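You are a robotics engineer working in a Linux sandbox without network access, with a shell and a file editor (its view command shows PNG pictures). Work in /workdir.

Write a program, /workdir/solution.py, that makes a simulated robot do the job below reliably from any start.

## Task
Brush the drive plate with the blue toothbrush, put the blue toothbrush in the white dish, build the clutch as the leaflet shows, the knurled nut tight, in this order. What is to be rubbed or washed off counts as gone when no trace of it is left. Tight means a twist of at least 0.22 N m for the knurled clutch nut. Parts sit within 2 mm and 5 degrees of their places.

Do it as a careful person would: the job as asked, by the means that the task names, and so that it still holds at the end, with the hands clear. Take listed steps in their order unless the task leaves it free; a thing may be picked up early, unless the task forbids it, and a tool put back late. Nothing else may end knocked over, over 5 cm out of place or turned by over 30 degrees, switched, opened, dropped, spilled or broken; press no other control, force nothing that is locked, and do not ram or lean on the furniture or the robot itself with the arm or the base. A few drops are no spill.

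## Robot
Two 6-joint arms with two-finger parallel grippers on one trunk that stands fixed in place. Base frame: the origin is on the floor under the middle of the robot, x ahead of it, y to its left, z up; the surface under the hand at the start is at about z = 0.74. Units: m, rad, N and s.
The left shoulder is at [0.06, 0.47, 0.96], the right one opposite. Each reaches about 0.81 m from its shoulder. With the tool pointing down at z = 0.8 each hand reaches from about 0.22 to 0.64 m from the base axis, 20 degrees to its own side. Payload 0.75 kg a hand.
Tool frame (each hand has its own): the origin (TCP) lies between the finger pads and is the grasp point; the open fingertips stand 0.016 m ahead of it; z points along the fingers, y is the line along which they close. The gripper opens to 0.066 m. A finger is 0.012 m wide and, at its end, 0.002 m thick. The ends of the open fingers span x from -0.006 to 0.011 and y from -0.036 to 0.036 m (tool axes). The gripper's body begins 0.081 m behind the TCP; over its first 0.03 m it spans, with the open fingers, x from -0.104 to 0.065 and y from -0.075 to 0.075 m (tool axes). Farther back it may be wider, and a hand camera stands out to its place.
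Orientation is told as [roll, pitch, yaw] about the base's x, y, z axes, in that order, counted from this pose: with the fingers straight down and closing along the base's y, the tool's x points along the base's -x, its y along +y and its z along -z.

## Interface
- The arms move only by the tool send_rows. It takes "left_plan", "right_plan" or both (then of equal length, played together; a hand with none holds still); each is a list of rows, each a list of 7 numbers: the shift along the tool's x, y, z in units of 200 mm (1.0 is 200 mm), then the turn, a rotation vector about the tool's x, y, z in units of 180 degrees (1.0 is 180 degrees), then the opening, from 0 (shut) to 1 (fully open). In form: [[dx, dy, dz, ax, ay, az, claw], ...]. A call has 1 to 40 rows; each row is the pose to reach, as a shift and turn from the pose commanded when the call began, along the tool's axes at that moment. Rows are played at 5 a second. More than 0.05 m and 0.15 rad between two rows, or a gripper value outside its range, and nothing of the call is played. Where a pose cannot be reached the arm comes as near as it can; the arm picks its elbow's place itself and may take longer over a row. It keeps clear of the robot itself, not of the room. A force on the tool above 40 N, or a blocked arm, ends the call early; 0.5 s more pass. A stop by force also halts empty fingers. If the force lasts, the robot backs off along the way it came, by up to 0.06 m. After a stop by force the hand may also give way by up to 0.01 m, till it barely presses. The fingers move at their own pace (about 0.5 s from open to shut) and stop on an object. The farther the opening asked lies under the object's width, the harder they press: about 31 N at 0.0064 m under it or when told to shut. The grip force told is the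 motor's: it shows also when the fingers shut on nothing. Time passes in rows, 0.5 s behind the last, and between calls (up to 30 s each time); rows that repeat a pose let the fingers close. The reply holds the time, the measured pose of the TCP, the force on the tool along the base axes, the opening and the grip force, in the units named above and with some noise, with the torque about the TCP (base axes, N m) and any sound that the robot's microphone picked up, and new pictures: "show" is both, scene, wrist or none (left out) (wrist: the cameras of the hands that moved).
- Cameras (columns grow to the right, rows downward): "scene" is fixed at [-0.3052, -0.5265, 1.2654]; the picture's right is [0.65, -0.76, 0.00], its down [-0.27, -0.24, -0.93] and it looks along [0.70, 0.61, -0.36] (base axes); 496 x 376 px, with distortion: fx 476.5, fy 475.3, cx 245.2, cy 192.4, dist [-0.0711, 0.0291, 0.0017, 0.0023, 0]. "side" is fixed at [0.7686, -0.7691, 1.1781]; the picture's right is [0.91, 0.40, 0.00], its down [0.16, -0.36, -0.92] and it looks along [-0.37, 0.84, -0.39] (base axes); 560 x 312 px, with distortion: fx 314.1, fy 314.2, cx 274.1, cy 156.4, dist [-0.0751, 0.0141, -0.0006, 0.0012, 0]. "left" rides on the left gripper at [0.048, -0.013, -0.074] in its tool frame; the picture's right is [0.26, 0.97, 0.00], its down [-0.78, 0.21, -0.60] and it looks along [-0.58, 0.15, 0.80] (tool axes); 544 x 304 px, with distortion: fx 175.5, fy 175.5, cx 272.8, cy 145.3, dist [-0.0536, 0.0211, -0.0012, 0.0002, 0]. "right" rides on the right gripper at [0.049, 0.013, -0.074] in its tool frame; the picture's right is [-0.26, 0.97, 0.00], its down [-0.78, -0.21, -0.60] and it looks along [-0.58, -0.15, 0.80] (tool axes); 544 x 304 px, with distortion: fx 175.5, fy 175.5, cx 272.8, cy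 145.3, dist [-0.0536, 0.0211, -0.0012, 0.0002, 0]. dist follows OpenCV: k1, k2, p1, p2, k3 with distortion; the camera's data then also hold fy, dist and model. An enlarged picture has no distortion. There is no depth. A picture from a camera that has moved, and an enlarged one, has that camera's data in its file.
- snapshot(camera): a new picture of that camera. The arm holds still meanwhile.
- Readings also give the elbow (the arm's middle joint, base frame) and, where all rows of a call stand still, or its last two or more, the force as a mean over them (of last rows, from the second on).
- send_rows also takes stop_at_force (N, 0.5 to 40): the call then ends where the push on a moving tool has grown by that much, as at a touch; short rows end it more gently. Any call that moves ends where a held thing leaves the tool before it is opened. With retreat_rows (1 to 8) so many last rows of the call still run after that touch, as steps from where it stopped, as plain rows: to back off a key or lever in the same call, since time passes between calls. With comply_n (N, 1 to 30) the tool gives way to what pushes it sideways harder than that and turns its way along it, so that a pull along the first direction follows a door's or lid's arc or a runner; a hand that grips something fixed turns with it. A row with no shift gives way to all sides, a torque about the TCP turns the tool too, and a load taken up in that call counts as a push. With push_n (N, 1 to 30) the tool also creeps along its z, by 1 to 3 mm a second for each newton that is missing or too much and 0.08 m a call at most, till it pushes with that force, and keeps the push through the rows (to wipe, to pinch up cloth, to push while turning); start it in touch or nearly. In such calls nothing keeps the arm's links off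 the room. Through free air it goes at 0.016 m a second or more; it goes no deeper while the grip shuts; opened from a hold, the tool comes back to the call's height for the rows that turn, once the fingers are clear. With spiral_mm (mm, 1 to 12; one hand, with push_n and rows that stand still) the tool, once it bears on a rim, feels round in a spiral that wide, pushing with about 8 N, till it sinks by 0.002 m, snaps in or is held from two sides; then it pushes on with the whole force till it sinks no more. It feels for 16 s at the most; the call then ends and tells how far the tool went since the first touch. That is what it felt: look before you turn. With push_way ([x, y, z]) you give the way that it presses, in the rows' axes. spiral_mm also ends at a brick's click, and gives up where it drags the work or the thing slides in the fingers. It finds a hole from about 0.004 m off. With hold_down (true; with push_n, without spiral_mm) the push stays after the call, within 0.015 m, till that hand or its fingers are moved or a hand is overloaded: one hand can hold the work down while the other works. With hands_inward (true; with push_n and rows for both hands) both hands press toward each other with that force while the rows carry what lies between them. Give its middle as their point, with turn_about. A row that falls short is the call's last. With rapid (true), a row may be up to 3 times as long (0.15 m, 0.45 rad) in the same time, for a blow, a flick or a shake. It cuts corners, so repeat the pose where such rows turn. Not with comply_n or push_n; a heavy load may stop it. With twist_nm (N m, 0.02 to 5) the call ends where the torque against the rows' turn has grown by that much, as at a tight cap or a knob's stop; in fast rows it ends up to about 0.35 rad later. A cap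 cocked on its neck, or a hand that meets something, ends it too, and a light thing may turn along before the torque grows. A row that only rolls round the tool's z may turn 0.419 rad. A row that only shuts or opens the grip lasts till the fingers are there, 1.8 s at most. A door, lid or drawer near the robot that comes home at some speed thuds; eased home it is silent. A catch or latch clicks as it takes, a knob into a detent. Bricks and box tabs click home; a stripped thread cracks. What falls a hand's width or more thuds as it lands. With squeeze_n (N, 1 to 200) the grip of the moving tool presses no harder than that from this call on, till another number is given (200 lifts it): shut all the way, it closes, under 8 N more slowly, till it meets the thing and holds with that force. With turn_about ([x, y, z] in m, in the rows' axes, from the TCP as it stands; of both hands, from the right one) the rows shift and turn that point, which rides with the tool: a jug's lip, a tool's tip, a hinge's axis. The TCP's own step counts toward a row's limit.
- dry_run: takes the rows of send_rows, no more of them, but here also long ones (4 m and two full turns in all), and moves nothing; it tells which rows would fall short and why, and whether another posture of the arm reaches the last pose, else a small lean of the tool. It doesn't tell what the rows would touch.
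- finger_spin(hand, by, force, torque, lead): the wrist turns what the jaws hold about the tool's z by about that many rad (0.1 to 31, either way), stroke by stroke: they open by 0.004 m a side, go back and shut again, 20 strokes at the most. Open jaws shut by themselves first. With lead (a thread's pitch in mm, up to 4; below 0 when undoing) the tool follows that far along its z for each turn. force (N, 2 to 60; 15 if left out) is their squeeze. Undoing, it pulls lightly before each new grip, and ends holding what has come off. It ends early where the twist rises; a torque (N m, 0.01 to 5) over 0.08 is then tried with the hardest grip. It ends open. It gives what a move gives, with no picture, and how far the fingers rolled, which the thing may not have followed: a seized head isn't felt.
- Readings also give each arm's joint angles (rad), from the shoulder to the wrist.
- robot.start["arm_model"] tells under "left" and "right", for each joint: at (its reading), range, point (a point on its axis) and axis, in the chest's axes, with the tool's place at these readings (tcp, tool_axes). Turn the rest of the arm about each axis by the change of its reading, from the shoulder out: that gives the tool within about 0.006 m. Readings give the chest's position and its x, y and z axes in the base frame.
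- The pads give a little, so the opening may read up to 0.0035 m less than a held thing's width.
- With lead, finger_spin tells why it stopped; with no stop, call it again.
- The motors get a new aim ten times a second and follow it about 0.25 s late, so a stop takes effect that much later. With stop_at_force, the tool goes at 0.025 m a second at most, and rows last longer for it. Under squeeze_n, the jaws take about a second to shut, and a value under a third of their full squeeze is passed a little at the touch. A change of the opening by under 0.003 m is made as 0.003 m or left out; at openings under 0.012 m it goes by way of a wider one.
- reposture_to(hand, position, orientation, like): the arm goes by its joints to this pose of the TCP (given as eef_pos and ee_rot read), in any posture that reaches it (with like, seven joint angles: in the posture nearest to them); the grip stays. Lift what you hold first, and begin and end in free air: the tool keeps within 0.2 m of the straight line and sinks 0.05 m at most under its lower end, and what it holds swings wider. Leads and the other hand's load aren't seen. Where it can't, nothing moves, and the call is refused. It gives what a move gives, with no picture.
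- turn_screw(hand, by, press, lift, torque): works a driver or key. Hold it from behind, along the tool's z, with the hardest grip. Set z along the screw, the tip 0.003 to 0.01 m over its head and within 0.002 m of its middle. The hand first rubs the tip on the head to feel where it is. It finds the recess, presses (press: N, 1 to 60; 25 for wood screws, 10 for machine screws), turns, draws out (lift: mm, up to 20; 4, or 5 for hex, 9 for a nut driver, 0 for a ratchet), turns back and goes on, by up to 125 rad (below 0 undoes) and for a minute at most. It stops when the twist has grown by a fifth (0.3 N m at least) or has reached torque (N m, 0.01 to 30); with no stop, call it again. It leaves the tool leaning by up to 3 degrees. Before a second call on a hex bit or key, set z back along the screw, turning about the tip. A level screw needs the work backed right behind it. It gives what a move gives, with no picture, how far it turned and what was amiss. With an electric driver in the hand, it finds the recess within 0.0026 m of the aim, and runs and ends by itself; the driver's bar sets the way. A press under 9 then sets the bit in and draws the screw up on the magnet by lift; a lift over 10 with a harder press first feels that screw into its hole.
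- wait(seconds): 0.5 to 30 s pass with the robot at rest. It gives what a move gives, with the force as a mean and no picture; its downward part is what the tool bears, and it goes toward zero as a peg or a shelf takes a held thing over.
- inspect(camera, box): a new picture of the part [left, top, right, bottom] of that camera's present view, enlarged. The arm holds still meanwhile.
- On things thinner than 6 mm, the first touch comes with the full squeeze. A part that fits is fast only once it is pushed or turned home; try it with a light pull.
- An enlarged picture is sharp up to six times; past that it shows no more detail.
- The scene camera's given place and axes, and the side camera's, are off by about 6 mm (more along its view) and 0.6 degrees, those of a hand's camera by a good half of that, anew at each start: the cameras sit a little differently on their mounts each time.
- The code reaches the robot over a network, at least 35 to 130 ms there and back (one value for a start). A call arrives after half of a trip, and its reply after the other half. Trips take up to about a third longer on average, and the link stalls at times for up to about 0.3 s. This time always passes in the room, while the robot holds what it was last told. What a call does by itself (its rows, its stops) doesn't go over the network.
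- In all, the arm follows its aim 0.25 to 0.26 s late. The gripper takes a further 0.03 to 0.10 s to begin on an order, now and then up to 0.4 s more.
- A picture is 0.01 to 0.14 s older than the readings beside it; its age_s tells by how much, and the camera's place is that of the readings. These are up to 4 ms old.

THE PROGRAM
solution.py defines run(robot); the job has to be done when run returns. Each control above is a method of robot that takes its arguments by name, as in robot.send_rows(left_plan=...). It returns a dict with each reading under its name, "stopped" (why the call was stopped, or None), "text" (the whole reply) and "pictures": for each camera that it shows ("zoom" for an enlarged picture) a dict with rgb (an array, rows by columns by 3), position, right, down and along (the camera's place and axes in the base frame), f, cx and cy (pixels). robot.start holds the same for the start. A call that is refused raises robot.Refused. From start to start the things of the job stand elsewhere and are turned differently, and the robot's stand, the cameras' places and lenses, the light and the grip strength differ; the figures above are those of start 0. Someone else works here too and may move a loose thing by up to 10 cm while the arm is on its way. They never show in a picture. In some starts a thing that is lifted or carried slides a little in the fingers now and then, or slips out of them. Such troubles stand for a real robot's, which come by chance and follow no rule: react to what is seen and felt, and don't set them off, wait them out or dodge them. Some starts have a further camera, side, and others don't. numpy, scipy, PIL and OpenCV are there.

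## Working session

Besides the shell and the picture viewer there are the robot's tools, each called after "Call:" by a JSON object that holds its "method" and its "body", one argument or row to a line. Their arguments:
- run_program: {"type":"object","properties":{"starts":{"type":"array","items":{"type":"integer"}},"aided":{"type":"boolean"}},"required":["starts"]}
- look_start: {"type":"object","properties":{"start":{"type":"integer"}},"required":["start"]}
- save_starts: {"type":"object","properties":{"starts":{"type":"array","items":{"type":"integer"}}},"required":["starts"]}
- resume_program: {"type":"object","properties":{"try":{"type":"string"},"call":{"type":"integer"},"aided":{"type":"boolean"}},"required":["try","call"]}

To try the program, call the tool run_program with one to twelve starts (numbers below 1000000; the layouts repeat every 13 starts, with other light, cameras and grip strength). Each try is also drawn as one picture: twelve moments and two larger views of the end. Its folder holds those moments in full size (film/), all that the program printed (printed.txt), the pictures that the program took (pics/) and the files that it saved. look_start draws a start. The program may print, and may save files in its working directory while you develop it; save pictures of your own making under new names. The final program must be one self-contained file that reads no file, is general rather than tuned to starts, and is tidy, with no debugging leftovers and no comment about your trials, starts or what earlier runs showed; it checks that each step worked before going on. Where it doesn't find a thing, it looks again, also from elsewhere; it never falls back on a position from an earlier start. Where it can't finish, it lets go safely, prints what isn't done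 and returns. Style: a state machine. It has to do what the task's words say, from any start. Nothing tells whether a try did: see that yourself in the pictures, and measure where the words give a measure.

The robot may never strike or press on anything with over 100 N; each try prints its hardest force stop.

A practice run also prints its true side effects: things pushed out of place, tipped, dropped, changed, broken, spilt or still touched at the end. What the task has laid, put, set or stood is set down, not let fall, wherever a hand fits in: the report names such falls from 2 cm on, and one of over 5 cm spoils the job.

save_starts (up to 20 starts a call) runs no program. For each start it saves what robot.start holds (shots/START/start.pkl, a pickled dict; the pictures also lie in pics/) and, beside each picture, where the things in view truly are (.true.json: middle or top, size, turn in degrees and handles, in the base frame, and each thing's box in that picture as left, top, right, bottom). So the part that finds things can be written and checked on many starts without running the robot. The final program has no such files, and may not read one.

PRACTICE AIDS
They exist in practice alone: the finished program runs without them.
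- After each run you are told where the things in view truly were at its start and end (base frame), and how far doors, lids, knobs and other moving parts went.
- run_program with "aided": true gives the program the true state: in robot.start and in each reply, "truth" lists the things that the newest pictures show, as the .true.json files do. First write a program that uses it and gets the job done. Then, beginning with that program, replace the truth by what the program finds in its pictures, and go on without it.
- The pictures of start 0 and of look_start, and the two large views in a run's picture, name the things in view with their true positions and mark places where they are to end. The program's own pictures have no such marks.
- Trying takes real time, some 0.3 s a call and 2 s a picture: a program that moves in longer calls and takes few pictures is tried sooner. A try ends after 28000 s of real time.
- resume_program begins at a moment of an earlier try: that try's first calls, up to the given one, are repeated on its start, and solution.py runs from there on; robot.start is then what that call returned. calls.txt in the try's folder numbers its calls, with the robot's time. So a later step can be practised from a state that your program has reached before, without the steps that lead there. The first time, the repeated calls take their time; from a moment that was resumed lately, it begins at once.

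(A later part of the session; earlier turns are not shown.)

```bash
cd /workdir; cat src/e_view.py src/f_hand.py src/g_arm.py
```

```text
# ----------------------------------------------------------------------------- pictures

class View:
    """An enlarged (pinhole) picture. Poses of things are given in its camera's frame."""

    def __init__(self, picture):
        self.rgb = picture["rgb"]
        self.f, self.centre = picture["f"], np.array([picture["cx"], picture["cy"]])
        axes = np.column_stack([picture["right"], picture["down"], picture["along"]])
        self.told = pose(picture["position"], Rotation.from_matrix(axes).as_matrix())
        self.size = np.array(self.rgb.shape[1::-1])
        self.smooth = cv2.GaussianBlur(np.sqrt(self.rgb.astype(np.float32) + 4) * 8, (0, 0), 0.7)
        self.free = np.ones(self.rgb.shape[:2], np.uint8)
        self._slopes = {}

    def pixels(self, points):
        return self.centre + self.f * points[..., :2] / np.maximum(points[..., 2:], 1e-4)

    def rays(self, pixels):
        pixels = np.asarray(pixels, float)
        return np.concatenate([(pixels - self.centre) / self.f, np.ones_like(pixels[..., :1])], -1)

    def open_at(self, pixels, border=3):
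        inside = np.all((pixels > border) & (pixels < self.size - 1 - border), -1)
        index = np.clip(np.round(pixels), 0, self.size - 1).astype(int)
        return inside & (self.free[index[..., 1], index[..., 0]] > 0)

    def sample(self, pixels, image=None):
        pixels = pixels.astype(np.float32)
        return cv2.remap(self.smooth if image is None else image, pixels[..., 0], pixels[..., 1],
                         cv2.INTER_LINEAR, borderMode=cv2.BORDER_REPLICATE)

    def outline(self, shape, T, others=()):
        """The visible edge points of a shape: points, pixels, normals, weights, plain sides."""
        points, tangents, weight, plain = shape.edges(inv(T)[:3, 3])
        points, tangents = move(T, points), tangents @ T[:3, :3].T
        pixels = self.pixels(points)
        along = self.pixels(points + 1e-4 * tangents) - pixels
        seen = np.linalg.norm(along, axis=1) * points[:, 2] / (self.f * 1e-4)
        weight = weight * self.open_at(pixels) * np.minimum(1, 1.5 * seen) * (points[:, 2] > 0.02)
        for other, place in others:
            back = inv(place)
            weight = weight * ~other.hides(move(back, points), back[:3, 3], 0.4 * MM)
        return points, pixels, unit(along)[:, ::-1] * [-1, 1], weight, plain

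    def edges_across(self, pixels, normals, plain, reach):
        """Offsets along the normals at which the picture has an edge, and their strengths."""
        offsets = np.arange(-reach - 6.5, reach + 6.6, 0.5)
        tangents = normals[:, ::-1] * [1, -1]
        line = pixels[:, None] + offsets[:, None] * normals[:, None]
        profile = sum(self.sample(line + side * tangents[:, None]) for side in (-2, -1, 0, 1, 2)) / 5
        slope = np.linalg.norm(profile[:, 3:] - profile[:, :-3], axis=2) / 1.5
        before, here, after = slope[:, 10:-12], slope[:, 11:-11], slope[:, 12:-10]
        peak = (here > before) & (here >= after)
        fine = 0.25 * (before - after) / np.minimum(before - 2 * here + after, -1e-6)
        mean = cv2.blur(slope, (7, 1))
        beside = np.where(plain[:, None] > 0, mean[:, 19:-3], mean[:, 3:-19]) * np.abs(plain[:, None])
        return (offsets[12:-13] + 0.25 + np.clip(fine, -0.3, 0.3),
                peak * here ** 2 / (here ** 2 + EDGE_SLOPE ** 2 + (5 * beside) ** 2))

    def slopes(self, blur):
        """For each of eight directions, how strongly an edge runs across it near each pixel."""
        if blur not in self._slopes:
            image = cv2.GaussianBlur(self.smooth, (0, 0), 0.7)
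            gx, gy = (cv2.Sobel(image, cv2.CV_32F, *d) / 8 for d in ((1, 0), (0, 1)))
            total = np.sum(gx * gx + gy * gy, 2)
            maps = []
            for angle in np.arange(8) * np.pi / 8:
                across = np.sum((gx * np.cos(angle) + gy * np.sin(angle)) ** 2, 2)
                strength = (2 * across - total).clip(0) / (total + EDGE_SLOPE ** 2)
                strength = np.where(self.free > 0, strength, 0.15).astype(np.float32)
                maps.append(cv2.GaussianBlur(strength, (0, 0), blur)
                            - 0.6 * cv2.GaussianBlur(strength, (0, 0), 4 * blur + 4))
            self._slopes[blur] = np.array(maps)
        return self._slopes[blur]

    def match(self, shape, T, reach, others=(), blur=1.0):
        """The best score of the shape's outline within reach pixels, and the pose there."""
        _, pixels, normals, weight, _ = self.outline(shape, T, others)
        use = weight > 0
        if use.sum() < 6:
            return -1.0, T
        reach = int(reach)
        maps = np.pad(self.slopes(blur), ((0, 0), (reach, reach), (reach, reach)))
        bins = np.round(np.arctan2(normals[:, 1], normals[:, 0]) * 8 / np.pi).astype(int) % 8
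        score = np.zeros((2 * reach + 1, 2 * reach + 1), np.float32)
        for (u, v), k, w in zip(np.round(pixels[use]).astype(int), bins[use], weight[use]):
            score += w * maps[k, v:v + 2 * reach + 1, u:u + 2 * reach + 1]
        v, u = np.unravel_index(np.argmax(score), score.shape)
        middle = np.average(pixels[use], 0, weight[use])
        old, new = unit(self.rays(middle)), unit(self.rays(middle + [u - reach, v - reach]))
        return float(score[v, u] / weight.sum()), pose(axes=rot(np.cross(old, new))) @ T


EDGE_SLOPE = 3.0


class Fit:
    """A fitted pose, with the share of the outline found and the information it carries."""

    def __init__(self, T, share, count, information):
        self.T, self.share, self.count, self.information = T, share, count, information


def refine(shape, T, sights, spread, reach=6.0, anchor=None):
    """Fit the pose T of a shape to its edges in one or more pictures.

    sights: (view, pose of T's frame in that camera, [(hiding shape, pose in T's frame)]).
    spread: how far the pose may lie from the anchor, along and about the shape's own axes.
    """
    anchor = T if anchor is None else anchor
    prior = np.diag(1 / np.square(spread)) if np.ndim(spread) == 1 else np.linalg.inv(spread)
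    widths = [w for w in (reach / 2, reach / 3) if w > 1.6] + [1.6, 1.0, 0.7]
    share = count = 0.0
    information = np.zeros((6, 6))
    for width in widths:
        found = []
        for view, frame, others in sights:
            placed = frame @ T
            points, pixels, normals, weight, plain = view.outline(
                shape, placed, [(s, frame @ P) for s, P in others])
            use = weight > 0
            if not use.any():
                continue
            points, normals = points[use], normals[use]
            push = np.c_[normals, -np.sum(normals * points[:, :2], 1) / points[:, 2]]
            push = (push * view.f / points[:, 2:]) @ placed[:3, :3]
            jacobian = np.c_[push, np.cross(move(inv(placed), points), push)]
            found.append((jacobian, weight[use],
                          *view.edges_across(pixels[use], normals, plain[use], np.ceil(2.5 * width))))
        if not found:
            return Fit(T, 0.0, 0.0, information)
        jacobian, weight, offsets, strength = (np.concatenate(part) for part in zip(*found))
        step, away = np.zeros(6), step_of(inv(anchor) @ T)
        for _ in range(6):
            miss = offsets - (jacobian @ step)[:, None]
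            belief = strength * np.exp(-0.5 * (miss / width) ** 2)
            total = belief.sum(1)
            trust = weight * total / (total + 0.15) / (2 * width) ** 2
            target = np.sum(belief * offsets, 1) / (total + 1e-9)
            information = jacobian.T @ (jacobian * trust[:, None])
            step = np.linalg.solve(information + prior, jacobian.T @ (trust * target) - prior @ away)
        T = T @ nudge(step)
        near = np.max(strength * (np.abs(miss) < 1.0), 1) > 0.3
        count = float(weight @ near)
        share = count / weight.sum()
    return Fit(T, share, count, information)


def locate(view, shape, T, spread, others=()):
    """Seek a shape round the pose T, as far as the covariance `spread` allows, and fit it."""
    doubt = np.sqrt(np.diag(spread))
    reach = min(110, 3 + 3 * doubt[:2].max() * view.f / T[2, 3])
    span = min(3 * doubt[5], shape.period / 2)
    scales = (0.94, 0.97, 1, 1.03, 1.06) if doubt[2] > 3 * MM else (1,)

    def turned(P, span, step):
        turns = np.linspace(-span, span, 1 + 2 * int(np.ceil(span / step - 0.5))) if span > step / 2 else [0.0]
        return [P @ flat(0, 0, 0, turn) for turn in turns]

    def unturned(P):
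        return P @ flat(0, 0, 0, -yaw_of(inv(T) @ P))

    def best(poses, reach):
        return max((view.match(shape, P, reach, others, 1.2) for P in poses), key=lambda found: found[0])[1]

    def fitted(P):
        anchor = T @ flat(0, 0, 0, yaw_of(inv(T) @ P) if span > 10 * DEG else 0)
        return refine(shape, P, [(view, np.eye(4), others)], spread, 6, anchor)

    found = best([P for scale in scales
                  for P in turned(pose(T[:3, 3] * scale, T[:3, :3]), span, max(span / 4, 4 * DEG))], reach)
    if span <= 10 * DEG:
        return fitted(found)
    fit = fitted(best(turned(unturned(found), span, 2.5 * DEG), 5))
    again = fitted(best(turned(fit.T, min(2 * span, shape.period / 2, 30 * DEG), 1.5 * DEG), 1))
    return again if again.share > fit.share else fit

# ----------------------------------------------------------------------------- the hand

OPENING = 66 * MM
TIP = np.array([3.2, 0.0, 16.0]) * MM       # middle of the fingertips' ends, in the tool frame


def finger_corners(width, side):
    """Corners of a finger's front part: four at the tip, then four farther back."""
    corners = np.array([[-1.8, -0.1, 16], [8.2, -0.1, 16], [8.2, 1.57, 16], [-1.8, 1.57, 16],
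                        [-14.8, 3.5, -21.5], [15.7, 3.5, -21.5], [15.7, 18.7, -21.5],
                        [-14.8, 18.7, -21.5]]) * MM
    return (corners + [0, width / 2, 0]) * [1, side, 1]


def finger_points(width):
    """Points all over both fingers, those of the tips first."""
    corners = np.array([finger_corners(width, side) for side in (1, -1)]).reshape(2, 2, 4, 3)
    corners = np.concatenate([corners, (corners + np.roll(corners, 1, 2)) / 2], 2)
    tip, back = corners[:, 0].reshape(-1, 3), corners[:, 1].reshape(-1, 3)
    return np.vstack([tip + t * (back - tip) for t in (0, 0.15, 0.3, 0.45, 0.6, 0.75, 0.9, 1.05, 1.2, 1.4, 1.7)])


def body_points():
    """Points on the front of the gripper's body and of its camera."""
    front = [(x, y, -81) for x in np.linspace(-104, 65, 10) for y in np.linspace(-75, 75, 9)]
    back = [(x, y, -111) for x in (-104, 65) for y in np.linspace(-75, 75, 9)]
    camera = [(x, y, z) for x, z in ((35, -78), (62, -60)) for y in np.linspace(-35, 35, 5)]
    return np.array(front + back + camera) * MM


BODY = body_points()


def leaning(heading, tilt):
    """The tool's axes when the fingers point down and, by the tilt, toward the heading."""
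    return rot(UP * heading) @ rot([0, -tilt, 0]) @ FINGERS_DOWN


def finger_shape(width, mount):
    """The outline of both fingers as their camera sees it."""
    shape = Shape(2 * np.pi)
    for side in (1, -1):
        corners = finger_corners(width, side)
        seen = move(inv(mount), corners)
        hull = cv2.convexHull((seen[:, :2] / seen[:, 2:]).astype(np.float32), returnPoints=False)
        for a, b in zip(hull.ravel(), np.roll(hull.ravel(), -1)):
            if min(a, b) < 4:
                shape.line(corners[a] / MM, corners[b] / MM, 8 if max(a, b) < 4 else 24, plain=0)
    return shape


def mask(view, points):
    """Strike the hull of some points out of a picture."""
    hull = cv2.convexHull(np.round(view.pixels(points[points[:, 2] > 4 * MM])).astype(np.int32))
    cv2.fillConvexPoly(view.free, hull, 0)


def mask_fingers(view, width, mount, margin=1.0 * MM):
    """Strike the fingers out of a picture from their camera."""
    for side in (1, -1):
        corners = finger_corners(width, side)
        back = corners[4:] + 0.9 * (corners[4:] - corners[:4]) + [0, side * 8 * MM, 0]
        mask(view, move(inv(mount), np.r_[corners, back]))
    size = 2 * int(margin * view.f / 0.1 + 1.5) + 1
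    view.free = cv2.erode(view.free, cv2.getStructuringElement(cv2.MORPH_ELLIPSE, (size, size)))


# ----------------------------------------------------------------------------- the arms

class Arm:
    """One arm: its readings, the errors found in them, and its moves.

    Poses are true ones. `errors` holds the joints' offsets (6), the base's shift and
    tilt (5) and the camera's place on its mount (6).
    """

    ERROR_SPREAD = np.r_[np.array([1.2, 1, 1, 4, 1.5, 4]) * DEG, np.array([3, 3, 4]) * MM,
                         np.full(2, 0.3 * DEG), np.array([4, 4, 7]) * MM, np.full(3, 0.4 * DEG)]
    PLAY = np.array([0.09, 0.72, 0.36, 0.08, 0.15, 0.1]) * DEG    # lag of each joint by friction
    SAG = np.array([0, -0.5, 0.05, 0, -0.18, 0]) * DEG            # and by the arm's weight
    RUN_UP = np.array([0.2, 0.3, 0.4, 0.5, 0.5, 0.5]) * DEG
    STRETCH = 0.594
    TOUCH = 4.0                 # friction alone reads as less upward force than this

    def __init__(self, robot, name):
        self.robot, self.name = robot, name
        start = robot.start
        self.chain = Chain(start["arm_model"][name], np.array(start["chest position"]).round(2))
        self.lens = start["pictures"][name]
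        self.read(start)
        self.told_mount = inv(self.told) @ View(self.lens).told
        self.errors = np.zeros(len(self.ERROR_SPREAD))
        self.claw = min(1.0, self.width / OPENING + 0.01)
        self.lag = np.c_[self.SAG, self.PLAY]           # per joint: steady part, part by direction
        self.lag_doubt = np.array([np.diag([0.5 * DEG, 0.25 * p]) ** 2 for p in self.PLAY])
        self.side = np.zeros(6)                         # which way each joint last went
        self.aim, self.goal = self.told, self.q

    def read(self, reply):
        axes = Rotation.from_euler("xyz", reply[self.name + "_ee_rot"]).as_matrix() @ FINGERS_DOWN
        self.told = pose(reply[self.name + "_eef_pos"], axes)
        self.q = self.chain.inverse(self.told)
        self.width = reply[self.name + "_width"]
        self.force = np.array(reply[self.name + "_wrist_force"])
        self.torque = np.array(reply[self.name + "_torque"])
        self.reply = reply

    def says(self, words):
        return words in self.reply["text"]

    # -- the calibrated model

    @property
    def base(self):
        foot = self.chain.shoulder
        return pose(foot) @ nudge(np.r_[self.errors[6:11], 0]) @ pose(-foot)

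    @property
    def mount(self):
        return self.told_mount @ nudge(self.errors[11:])

    def tool_at(self, q):
        return self.base @ self.chain.forward(q + self.errors[:6])[0]

    @property
    def tool(self):
        return self.tool_at(self.q)

    def joints_for(self, T):
        return self.chain.inverse(inv(self.base) @ T) - self.errors[:6]

    def camera_at(self, q):
        """The camera's pose, and its twist about the origin per joint angle and per error."""
        T, points, axes = self.chain.forward(q + self.errors[:6])
        camera = self.base @ T @ self.mount
        by_joint = np.c_[np.cross(points, axes), axes].T
        by_base = carry(pose(self.chain.shoulder))[:, :5]
        return camera, by_joint, np.c_[by_joint, by_base, carry(camera)]

    def strain(self, T):
        """How awkward a pose is for the arm; infinite if it is out of reach."""
        told = inv(self.base) @ T
        stretch = self.chain.stretch(told)
        if not 0.17 < stretch < self.STRETCH:
            return np.inf
        q = self.chain.inverse(told) - self.errors[:6]
        low, high = self.chain.limits.T
        if np.any((q < low + 0.1) | (q > high - 0.1)) or q[4] < 0.3 or abs(q[3]) > 1.7:
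            return np.inf
        return (max(0, (stretch - 0.56) / 0.034) ** 2 + max(0, (0.8 - q[4]) / 0.4) ** 2
                + 0.5 * q[3] ** 2 + 0.1 * q[5] ** 2)

    # -- moves

    def send(self, route, learn=None, **options):
        """Play joint angles as rows, each led by the lag that its joints will have."""
        aims, last, pace = [], self.aim, 3 if options.get("rapid") else 1
        for q in route:
            self.side = np.clip(self.side + (q - self.goal) / (0.06 * DEG), -1, 1)
            self.goal = q
            aim = self.chain.forward(q + self.lag[:, 0] + self.lag[:, 1] * self.side)[0]
            step = step_of(inv(last) @ aim)
            count = 1 + int(max(length(step[:3]) / 0.048, length(step[3:]) / 0.145) / pace)
            aims += [last @ nudge(step * (k + 1) / count) for k in range(count)]
            last = aim
        rows = []
        for aim in aims:
            step = step_of(inv(self.aim) @ aim)
            rows.append([*(step[:3] / 0.2).tolist(), *(step[3:] / np.pi).tolist(), self.claw])
            if len(rows) == 40 or length(step[3:]) > 2.5 or aim is aims[-1]:
                self.read(self.robot.send_rows(**{self.name + "_plan": rows}, **options))
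                self.aim, rows = aim, []
                if self.reply["stopped"] or self.says("commanded pose is now") or self.says("out of reach"):
                    self.resume()
                    return False
        if learn is not None and self.force[2] < self.TOUCH:
            self.learn(learn)
        return True

    def resume(self):
        """Take up from the readings after the robot has moved the arm by itself."""
        self.side, self.goal, self.aim = np.zeros(6), self.q, self.told
        self.lag_doubt[:, 0, 0] += (0.3 * self.PLAY) ** 2

    def learn(self, travel):
        """Correct the joints' lags by how far they came to rest from their goal."""
        for j, miss in enumerate(self.goal - self.q):
            doubt, h = self.lag_doubt[j], np.array([1.0, self.side[j]])
            doubt[0, 0] += (0.1 * DEG) ** 2 * (0.5 + 10 * travel)
            gain = doubt @ h / (h @ doubt @ h + (0.13 * DEG) ** 2)
            self.lag[j] += gain * np.clip(miss, -2 * DEG, 2 * DEG)
            doubt -= np.outer(gain, h @ doubt)
        self.lag[:, 1] = np.clip(self.lag[:, 1], 0.3 * self.PLAY, 2 * self.PLAY)

    def line(self, T, step, start=None):
        """Joint angles along a straight line of the tool."""
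        start = self.tool_at(self.goal) if start is None else start
        shift, turn = T[:3, 3] - start[:3, 3], rotvec(T @ inv(start))
        count = int(np.ceil(max(length(shift) / step, length(turn) / 0.13, 1)))
        return [self.joints_for(pose(start[:3, 3] + shift * t, rot(turn * t) @ start[:3, :3]))
                for t in np.arange(1, count + 1) / count]

    def sweep(self, q):
        """Joint angles along a straight line of the joints."""
        change = q - self.goal
        count = int(np.ceil(max(np.abs(change) @ [0.65, 0.65, 0.4, 0.2, 0.2, 0] / 0.035,
                                length(change) / 0.12, 1)))
        return list(self.goal + np.outer(np.arange(1, count + 1) / count, change))

    def slide(self, T, step, **options):
        route = self.line(T, step)
        return self.send(route + route[-1:], **options)

    def stroke(self, T, height, free=False):
        """Come down on a pose from above. The joints stick, so each takes a run-up and arrives
        from a known side. A stroke that touches nothing teaches how far they lag."""
        top = shifted(T, UP * height)
        down, first = self.line(T, 4 * MM, top), self.joints_for(top)
        start = first - np.where(down[-1] >= first, 1, -1) * self.RUN_UP
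        route = self.line(top, 8 * MM)[:-1] + [start, start, first] + down + down[-1:]
        return self.send(route, learn=0.1 if free else None)

    def miss(self, T, point=TIP):
        """By what a point of the hand is off from where it would be at this pose."""
        return move(self.tool, point) - move(T, point)

    def poise(self, T, point=TIP, within=0.7 * MM):
        """Repeat strokes in free air until they end close to the pose."""
        for _ in range(4):
            if not self.stroke(T, 9 * MM, free=True):
                return False
            if length(self.miss(T, point)) < within:
                break
        return True

    def ease(self):
        """Take the strain off the shoulder, which would else creep on or keep pressing."""
        self.side[1] = 0.0
        self.goal = np.r_[self.goal[0], self.q[1], self.goal[2:]]

    def raised(self, T, lift):
        """The pose that much higher, drawn in as far as the arm's reach demands."""
        inward = unit(np.r_[(self.chain.shoulder - T[:3, 3])[:2], 0])
        for pull in np.arange(0, 0.2, 0.003):
            high = shifted(T, UP * lift + inward * pull)
            if self.chain.stretch(inv(self.base) @ high) < self.STRETCH + 3 * MM:
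                break
        return high

    def grip(self, width, rows=4, **options):
        self.claw = float(np.clip(width / OPENING, 0, 1))
        return self.send([self.goal] * rows, **options)

    def bearing(self, point):
        """The direction from the shoulder to a point."""
        return np.arctan2(*(point - self.chain.shoulder)[1::-1])

    # -- pictures

    def look(self, points=None, margin=0.1, zoom=6.0):
        """A picture from the hand's camera, enlarged round points given in the camera's frame."""
        size = np.array(self.lens["rgb"].shape[1::-1], float)
        low, span = np.zeros(2), size
        if points is not None:
            xy = points[:, :2] / np.maximum(points[:, 2:], 0.02)
            square = np.minimum(np.sum(xy ** 2, 1, keepdims=True), 3)
            xy *= 1 + self.lens["dist"][0] * square + self.lens["dist"][1] * square ** 2
            pixels = np.clip(xy * self.lens["f"] + [self.lens["cx"], self.lens["cy"]], 0, size)
            span = size * np.clip(np.max(np.ptp(pixels, axis=0) / size) * (1 + margin), 1 / zoom, 1)
            low = np.clip((pixels.min(0) + pixels.max(0) - span) / 2, 0, size - span)
        box = [int(v) for v in np.round(np.r_[low, low + span])]
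        view = View(self.robot.inspect(camera=self.name, box=box)["pictures"]["zoom"])
        view.q = self.chain.inverse(view.told @ inv(self.told_mount))
        return view
```

```bash
cd /workdir; cat src/h_map.py src/i_a_world.py src/i_b_chart.py
```

```text
# ----------------------------------------------------------------------------- self-calibration

class Spot:
    """Where a part lies flat and at rest: x, y and yaw are found, z is known."""

    def __init__(self, T, z):
        self.place, self.z = np.array([T[0, 3], T[1, 3], yaw_of(T)]), z

    @property
    def T(self):
        return flat(self.place[0], self.place[1], self.z, self.place[2])


class Calibration:
    """Finds an arm's errors and the parts' places together, from all that its camera has seen."""

    JOINT_NOISE = np.array([0.03, 0.03, 0.04, 0.1, 0.1, 0.1]) * DEG

    def __init__(self, arm):
        self.arm, self.spots, self.sightings = arm, [], []
        self.count = len(arm.errors)
        self.weight, self.mean = np.diag(arm.ERROR_SPREAD ** -2), np.zeros(self.count)
        self.solve()

    def columns(self, spot):
        return self.count + 3 * self.spots.index(spot) + np.arange(3)

    def add_mount(self, fit):
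        """Take in a fit of the fingers, which gives the tool's pose in the camera."""
        back = carry(inv(fit.T))
        information = loosened(back.T @ fit.information @ back, scatter(0.1 * MM, 0.1 * DEG))
        weight = self.weight[11:, 11:]
        measured = step_of(inv(self.arm.told_mount) @ inv(fit.T))
        self.mean[11:] = np.linalg.solve(weight + information, weight @ self.mean[11:] + information @ measured)
        weight += information
        self.solve()

    def noise(self, by_joint, camera, T):
        """The scatter of a part's pose, in its own frame, that no calibration takes away."""
        by_joint = carry(inv(T)) @ by_joint * self.JOINT_NOISE
        depth = np.r_[(inv(T) @ camera)[:3, 3] * 0.003, 0, 0, 0]
        return by_joint @ by_joint.T + np.outer(depth, depth) + scatter(0.15 * MM, 0.1 * DEG)

    def doubt(self, view, T, spot=None):
        """The covariance, in its own frame, of a part's pose as foretold for a picture."""
        camera, by_joint, by_error = self.arm.camera_at(view.q)
        jacobian, columns = -carry(inv(T)) @ by_error, np.arange(self.count)
        if spot in self.spots:
            jacobian, columns = np.c_[jacobian, self.by_place(T)], np.r_[columns, self.columns(spot)]
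        return (jacobian @ self.covariance[np.ix_(columns, columns)] @ jacobian.T
                + self.noise(by_joint, camera, T))

    @staticmethod
    def by_place(T):
        jacobian = np.zeros((6, 3))
        jacobian[:3, :2], jacobian[5, 2] = T[:2, :3].T, 1.0
        return jacobian

    def add(self, view, spot, fit):
        if spot not in self.spots:
            self.spots.append(spot)
        camera, by_joint, _ = self.arm.camera_at(view.q)
        self.sightings.append((view.q, spot, fit.T, loosened(fit.information, self.noise(by_joint, camera, spot.T))))
        self.solve()

    def swing(self, angle):
        """Turn all about the arm's first joint, which an arm cannot tell from its own pictures."""
        foot = self.arm.chain.shoulder
        turn = pose(foot, rot(UP * angle)) @ pose(-foot)
        for errors in (self.arm.errors, self.mean):
            errors[0] += angle * np.sign(self.arm.chain.axes[0, 2])
        for spot in self.spots:
            spot.place = Spot(turn @ spot.T, spot.z).place
        self.solve()
        return turn

    def solve(self):
        arm, own = self.arm, np.arange(self.count)
        size = self.count + 3 * len(self.spots)
        for _ in range(5):
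            normal, pull = np.eye(size) * 25.0, np.zeros(size)
            normal[np.ix_(own, own)] += self.weight
            pull[own] += self.weight @ (self.mean - arm.errors)
            for q, spot, seen, information in self.sightings:
                camera, _, by_error = arm.camera_at(q)
                T = spot.T
                miss = step_of(inv(camera @ seen) @ T)
                jacobian = np.c_[-carry(inv(T)) @ by_error, self.by_place(T)]
                weighted = jacobian.T @ information / np.sqrt(1 + miss @ information @ miss / 16)
                columns = np.r_[own, self.columns(spot)]
                normal[np.ix_(columns, columns)] += weighted @ jacobian
                pull[columns] -= weighted @ miss
            self.covariance = np.linalg.inv(normal)
            step = self.covariance @ pull
            arm.errors += step[own]
            for spot in self.spots:
                spot.place += step[self.columns(spot)]
            if np.abs(step).max() < 3e-4:
                break


def scatter(shift, turn):
    """The covariance of a pose that is in doubt by this much along and about its axes."""
    return np.diag(np.r_[np.broadcast_to(shift, 3), np.broadcast_to(turn, 3)] ** 2)


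def loosened(information, noise):
    """The information that is left when noise with this covariance is added."""
    return information @ np.linalg.inv(np.eye(6) + noise @ information)


# ----------------------------------------------------------------------------- what lies where

class Thing:
    """Something on the table, where it was last seen."""

    def __init__(self, kind, T, level=TABLE):
        self.kind, self.T = kind, T
        self.level = level          # the height that it lies flat on, if that is known
        self.spot = None            # its place in the calibration, for as long as it stays put
        self.rest = None            # what it lies on, if not on the table
        self.known = False          # it has been seen from close by
        self.staged = False         # it has been moved to a handier place
        self.fitted = False

    @property
    def middle(self):
        return move(self.T, UP * self.kind.height / 2)

    @property
    def points(self):
        return move(self.T, self.kind.points)

    @property
    def lying(self):
        return tilt_of(self.T) > 45 * DEG

    @property
    def landmark(self):
        return self.kind in LANDMARKS and self.level is not None and not self.fitted

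    def spread(self, doubt, turn):
        """The covariance, in its own frame, of its pose if it may be this far off along the table."""
        rise, tilt = (0, 0) if self.level is not None else (max(doubt / 2, 2 * MM), max(10 * doubt, 2 * DEG))
        back = carry(pose(axes=self.T[:3, :3].T))
        return back @ scatter([doubt, doubt, rise], [tilt, tilt, turn]) @ back.T

    def postures(self, bearing):
        """The poses that cannot be told apart from afar, the usual one first."""
        if self.kind is BRUSH and not self.known:
            return [self.T, self.T @ flat(0, 0, 0, np.pi)]
        if self.kind is SPRING and not self.known:
            on_side = pose((-SPRING.height / 2, 0, SPRING.radius), rot([0, np.pi / 2, 0]))
            return [self.T] + [flat(*self.T[:3, 3], bearing + yaw) @ on_side
                               for yaw in np.arange(100, 270, 20) * DEG]
        return [self.T]


AWKWARD = 8                 # the cost of a pose that is taken only for want of a better one


class World:
    """The things that are known, and the room that they leave."""

    CARRY = 45 * MM             # nothing travels lower than this over the table

    def __init__(self):
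        self.things = []
        self.ground = np.zeros((0, 2))      # points where things were found, so that there is table

    def all(self, kind):
        return [thing for thing in self.things if thing.kind is kind]

    def one(self, kind):
        return self.all(kind)[0]

    def add(self, thing):
        """Enter a thing, and its rest unless that is known already."""
        if thing.rest:
            known = [rest for rest in self.all(thing.rest.kind) if length(rest.middle - thing.rest.middle) < 0.04]
            self.things += [] if known else [thing.rest]
            thing.rest = (known or [thing.rest])[0]
        self.things.append(thing)

    def vacancy(self, kind, place):
        """How believable it is, from 0 to 1, that one more such thing lies at a place."""
        belief = 1.0
        for thing in self.things:
            if thing.kind is LEAFLET:
                belief *= (place - thing.T[:2, 3]) @ unit(thing.T[:2, 0]) < 0
            elif thing.kind is kind:
                belief *= length(place - thing.middle[:2]) > kind.radius + 8 * MM
            elif thing.kind is not DISC_REST and within(thing.points, place):
                belief = min(belief, 0.5)
        return belief

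    def clearance(self, points, ignore=()):
        """How far the nearest of the points is from the table, the robot's platform or any thing."""
        least = min(points[:, 2].min() - TABLE, np.max(points[:, ::2] - PLATFORM, 1).min())
        for thing in self.things:
            offset = points - thing.middle
            near = points[np.sum(offset ** 2, 1) < (thing.kind.radius + thing.kind.height + 0.03) ** 2]
            if len(near) and thing not in ignore:
                least = min(least, thing.kind.shape.distance(move(inv(thing.T), near)).min())
        return least

    def lift(self, points):
        """How much higher the points have to be to pass over everything."""
        lift = max(0.0, TABLE + self.CARRY - points[:, 2].min())
        while lift < 0.2 and self.clearance(points + UP * lift) < 16 * MM:
            lift += 8 * MM
        return lift

    def crowding(self, T, width, ignore=()):
        """How tight a pose is for the hand; infinite if it does not fit."""
        fingers = self.clearance(move(T, finger_points(width)) + UP * 4 * MM, ignore)
        room = self.clearance(move(T, BODY)) if fingers > 0 else 0.0
        if room < 1 * MM:
            return np.inf
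        return (2 * max(0, 1 - fingers / (4 * MM)) ** 2 + 2 * max(0, 1 - room / (20 * MM)) ** 2
                + AWKWARD * (room < 6 * MM))

    def free_spots(self, thing, shoulders):
        """Places with room for a thing, the best for arms with these shoulders first."""
        taken = np.vstack([other.points[:, :2] for other in self.things if other is not thing])
        outline = outline_of(self.ground)
        spots = np.mgrid[0.2:0.8:0.01, -0.6:0.7:0.01].reshape(2, -1).T
        spots = spots[[cv2.pointPolygonTest(outline, tuple(spot.tolist()), False) > 0 for spot in spots]]
        room = cKDTree(taken).query(spots)[0] - thing.kind.radius
        far = np.max([np.linalg.norm(spots - shoulder[:2], axis=1) for shoulder in shoulders], 0)
        cost = 4 * (1 - room / 0.035).clip(0) ** 2 + ((far - 0.5) / 0.1).clip(0) ** 2
        chosen = []
        for index in np.argsort(cost):
            if room[index] > 4 * MM and all(length(spots[index] - spot[:2]) > 0.025 for spot in chosen):
                chosen.append(np.r_[spots[index], TABLE])
            if len(chosen) == 6:
                break
        return chosen


def outline_of(points):
    return cv2.convexHull(points[:, :2].astype(np.float32))


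def within(points, place):
    """Whether a place lies within the outline of some points, seen from above."""
    return cv2.pointPolygonTest(outline_of(points), tuple(place[:2].tolist()), False) > 0


# ----------------------------------------------------------------------------- finding things

def ramp(value, low, high):
    return np.clip((value - low) / (high - low), 0, 1).astype(np.float32)


class Chart:
    """The table from above, put together from pictures as it looks at one height."""

    CELL = 1.5 * MM
    GRID = np.stack(np.meshgrid(np.arange(0.15, 0.88, CELL), np.arange(-0.55, 0.8, CELL), indexing="ij"), -1)

    def __init__(self, shots, height):
        ground = np.dstack([self.GRID, np.full(self.GRID.shape[:2], TABLE + height)])
        total, weight = np.zeros(ground.shape), np.zeros(ground.shape[:2])
        for hand, view in shots:
            points = move(inv(hand.camera(view)), ground)
            pixels = view.pixels(points)
            seen = view.open_at(pixels) & (points[..., 2] > 0.05)
            colour = np.log(view.sample(pixels, view.rgb).astype(np.float32) + 6)
            if not seen.any():
                continue
            share = seen * (0.3 / np.linalg.norm(points, axis=2)) ** 4
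            total = total + (colour - np.median(colour[share > 0.2 * share.max()], 0)) * share[..., None]
            weight = weight + share
        image = (total / (weight[..., None] + 1e-9)).astype(np.float32)
        red, green, blue = np.moveaxis(image, 2, 0)
        self.white = ramp(image.min(2), 0.25, 0.45)
        self.slate = ramp(blue - red, 0.15, 0.4)
        self.blue = ramp(blue - green, 0.25, 0.5)
        self.green = ramp(green - np.maximum(red, blue), 0.1, 0.35)
        self.orange = ramp(red - blue, 0.35, 0.65)
        slope = (cv2.Sobel(image, cv2.CV_32F, 0, 1) + 1j * cv2.Sobel(image, cv2.CV_32F, 1, 0)) / 8
        whole = cv2.erode((weight > 0).astype(np.uint8), np.ones((3, 3)))
        self.edges = whole * np.sum(slope ** 2, 2) / (np.sum(np.abs(slope) ** 2, 2) + 0.05 ** 2)

    def window(self, reach):
        """The places round a cell, in mm and as complex numbers."""
        ticks = np.arange(-int(reach * MM / self.CELL), int(reach * MM / self.CELL) + 1) * self.CELL / MM
        return ticks[:, None] + 1j * ticks

    @staticmethod
    def mean(layer, weights):
        return cv2.filter2D(layer.astype(np.float32), -1, weights.astype(np.float32), borderType=cv2.BORDER_CONSTANT)

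    def rim(self, radius, width=1.5):
        """How much of a circle of this radius (mm) round each cell is an edge."""
        at = self.window(radius + 3 * width)
        band = np.exp(-0.5 * ((np.abs(at) - radius) / width) ** 2)
        band = band / band.sum() * np.exp(2j * np.angle(at))
        return (self.mean(self.edges.real, band.real) + self.mean(self.edges.imag, band.imag)).clip(0)

    def ring(self, layer, inner, outer):
        radius = np.abs(self.window(outer))
        inside = (radius >= inner) & (radius <= outer)
        return self.mean(layer, inside / inside.sum())

    def box(self, layer, half, border, yaw):
        """By how much more a box shows of a colour than its border does."""
        at = self.window(np.hypot(*half) + 2 * border) * np.exp(-1j * yaw)
        beyond = np.maximum(np.abs(at.real) - half[0], np.abs(at.imag) - half[1])
        inside, round_it = beyond < 0, (beyond > 3) & (beyond < 3 + border)
        return self.mean(layer, inside / inside.sum() - round_it / round_it.sum())

    def foot(self, yaw):
        """How well the lower edge of the white leaflet runs through each cell."""
        at = self.window(240) * np.exp(-1j * yaw)
        strip = (np.abs(at.real) < 12) & (np.abs(at.imag) < 210)
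        return self.mean(self.white, 2 * strip * np.sign(at.real) / strip.sum())

    def likeness(self, kind, yaw):
        """How much each cell looks like the middle of such a thing, from 0 to 1."""
        if kind is JIG:
            return 1.5 * self.ring(self.slate, 50, 80) - 2 * self.ring(np.maximum(self.slate, self.white), 110, 130)
        if kind is PLATE:
            return np.maximum(self.rim(56.85) - self.rim(48), 1.5 * self.rim(40, 9))
        if kind in DISCS:
            lining = self.ring(self.orange, 34, 46)
            return (np.sqrt(self.rim(49.7) * self.rim(30.5)) - self.rim(40)) * (
                lining if kind is FRICTION else 1 - lining)
        if kind is COVER:
            return np.sqrt(self.rim(46.5) * (self.rim(20.6) + self.rim(14.2)) / 2) - self.rim(35)
        if kind is NUT:
            brass = self.ring(self.orange, 9, 15) - self.ring(self.orange, 23, 29)
            return np.sqrt(self.rim(17.5) * self.rim(6.2)) + 0.3 * brass - self.rim(26)
        if kind is SPRING:
            return self.ring(self.green, 0, 7) - 2 * self.ring(self.green, 18, 26)
        if kind is BRUSH:
            return self.box(self.blue, (93, 6), 9, yaw)
        return self.box(self.white, (116, 46), 15, yaw) if kind is DISH else self.foot(yaw)

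    def candidates(self, kind):
        """The likely places of such things, as (likeness, place, yaw)."""
        yaws = {BRUSH: np.arange(-90, 90, 4), DISH: np.arange(-90, 90, 6), LEAFLET: np.arange(-24, 25, 2)}
        yaws = np.array(yaws.get(kind, [0])) * DEG
        maps = np.array([self.likeness(kind, yaw) for yaw in yaws])
        best, found = maps.max(0), []
        while len(found) < 24 and best.max() > 0.1:
            cell = np.unravel_index(np.argmax(best), best.shape)
            found.append((float(best[cell]), self.GRID[cell], yaws[np.argmax(maps[:, cell[0], cell[1]])]))
            best[np.linalg.norm(self.GRID - self.GRID[cell], axis=2) < kind.radius + 8 * MM] = 0
        return found

    def rest_under(self, place):
        """The wooden rest whose crossbar shows in the bore of a disc, if there is one."""
        at = (self.GRID - place) @ [1, 1j] / MM
        wood, at = self.orange[np.abs(at) < 23], at[np.abs(at) < 23]
        yaws = np.arange(0, 180, 2) * DEG
        bars = [np.abs((at * np.exp(-1j * yaw)).real) < 10 for yaw in yaws]
        contrast = [wood[bar].mean() - wood[~bar].mean() for bar in bars]
        return Thing(DISC_REST, flat(*place, TABLE, yaws[np.argmax(contrast)])) if max(contrast) > 0.15 else None

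    def things(self, kind, world):
        """The things of a kind that the chart shows and the world does not hold, the likeliest first."""
        found = [(likeness * world.vacancy(kind, place), place, yaw) for likeness, place, yaw in self.candidates(kind)]
        things = []
        for likeness, place, yaw in sorted(found, key=lambda item: -item[0]):
            if likeness > STOCK[kind][1]:
                rest = self.rest_under(place) if kind in DISCS else None
                level = TABLE + (REST if rest else 0)
                lean = pose(axes=rot([0, 25 * DEG * (kind is LEAFLET), 0]))
                things.append(Thing(kind, flat(*place, level, yaw) @ lean, level))
                things[-1].rest = rest
        return things


# What is to be found, the plainest first: the height of the chart that shows it, and its least likeness.
STOCK = {JIG: (16 * MM, 0.4), LEAFLET: (4 * MM, 0.5), DISH: (16 * MM, 0.55), BRUSH: (16 * MM, 0.3),
         FRICTION: (16 * MM, 0.22), STEEL: (16 * MM, 0.25), COVER: (4 * MM, 0.25), PLATE: (4 * MM, 0.2),
         NUT: (16 * MM, 0.25), SPRING: (16 * MM, 0.3)}


def browning(view, T):
    """How much browner than the table each sixteenth of the drive plate's face is; nan where hidden."""
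    angles = spokes(128, FIRST_SECTOR + np.pi / 128)[:, None]

    def tint(points):
        pixels = view.pixels(move(T, points))
        colour = view.sample(pixels, view.rgb).astype(float)
        hidden = PLATE.shape.hides(points.reshape(-1, 3) + UP * 3 * MM, inv(T)[:3, 3], 2 * MM)
        in_hole = np.linalg.norm(points[:, :, None, :2] - HOLES[:, :2], axis=3).min(2) < 8.5 * MM
        shown = view.open_at(pixels) & (colour.max(2) < 248) & ~hidden.reshape(in_hole.shape) & ~in_hole
        return np.ma.array(np.log((colour[..., 0] + 3) / (colour[..., 2] + 3)), mask=~shown)

    face = tint(polar(np.arange(28, 54, 2) * MM, angles, FACE)).reshape(16, -1)
    table = np.ma.median(tint(polar(np.arange(68, 84, 2) * MM, angles)))
    return np.where(face.count(1) > 20, np.ma.filled(np.ma.median(face, 1) - table, np.nan), np.nan)


FIRST_SECTOR = -4 * DEG
CLEAN = 0.185               # bare steel is no browner than this
```

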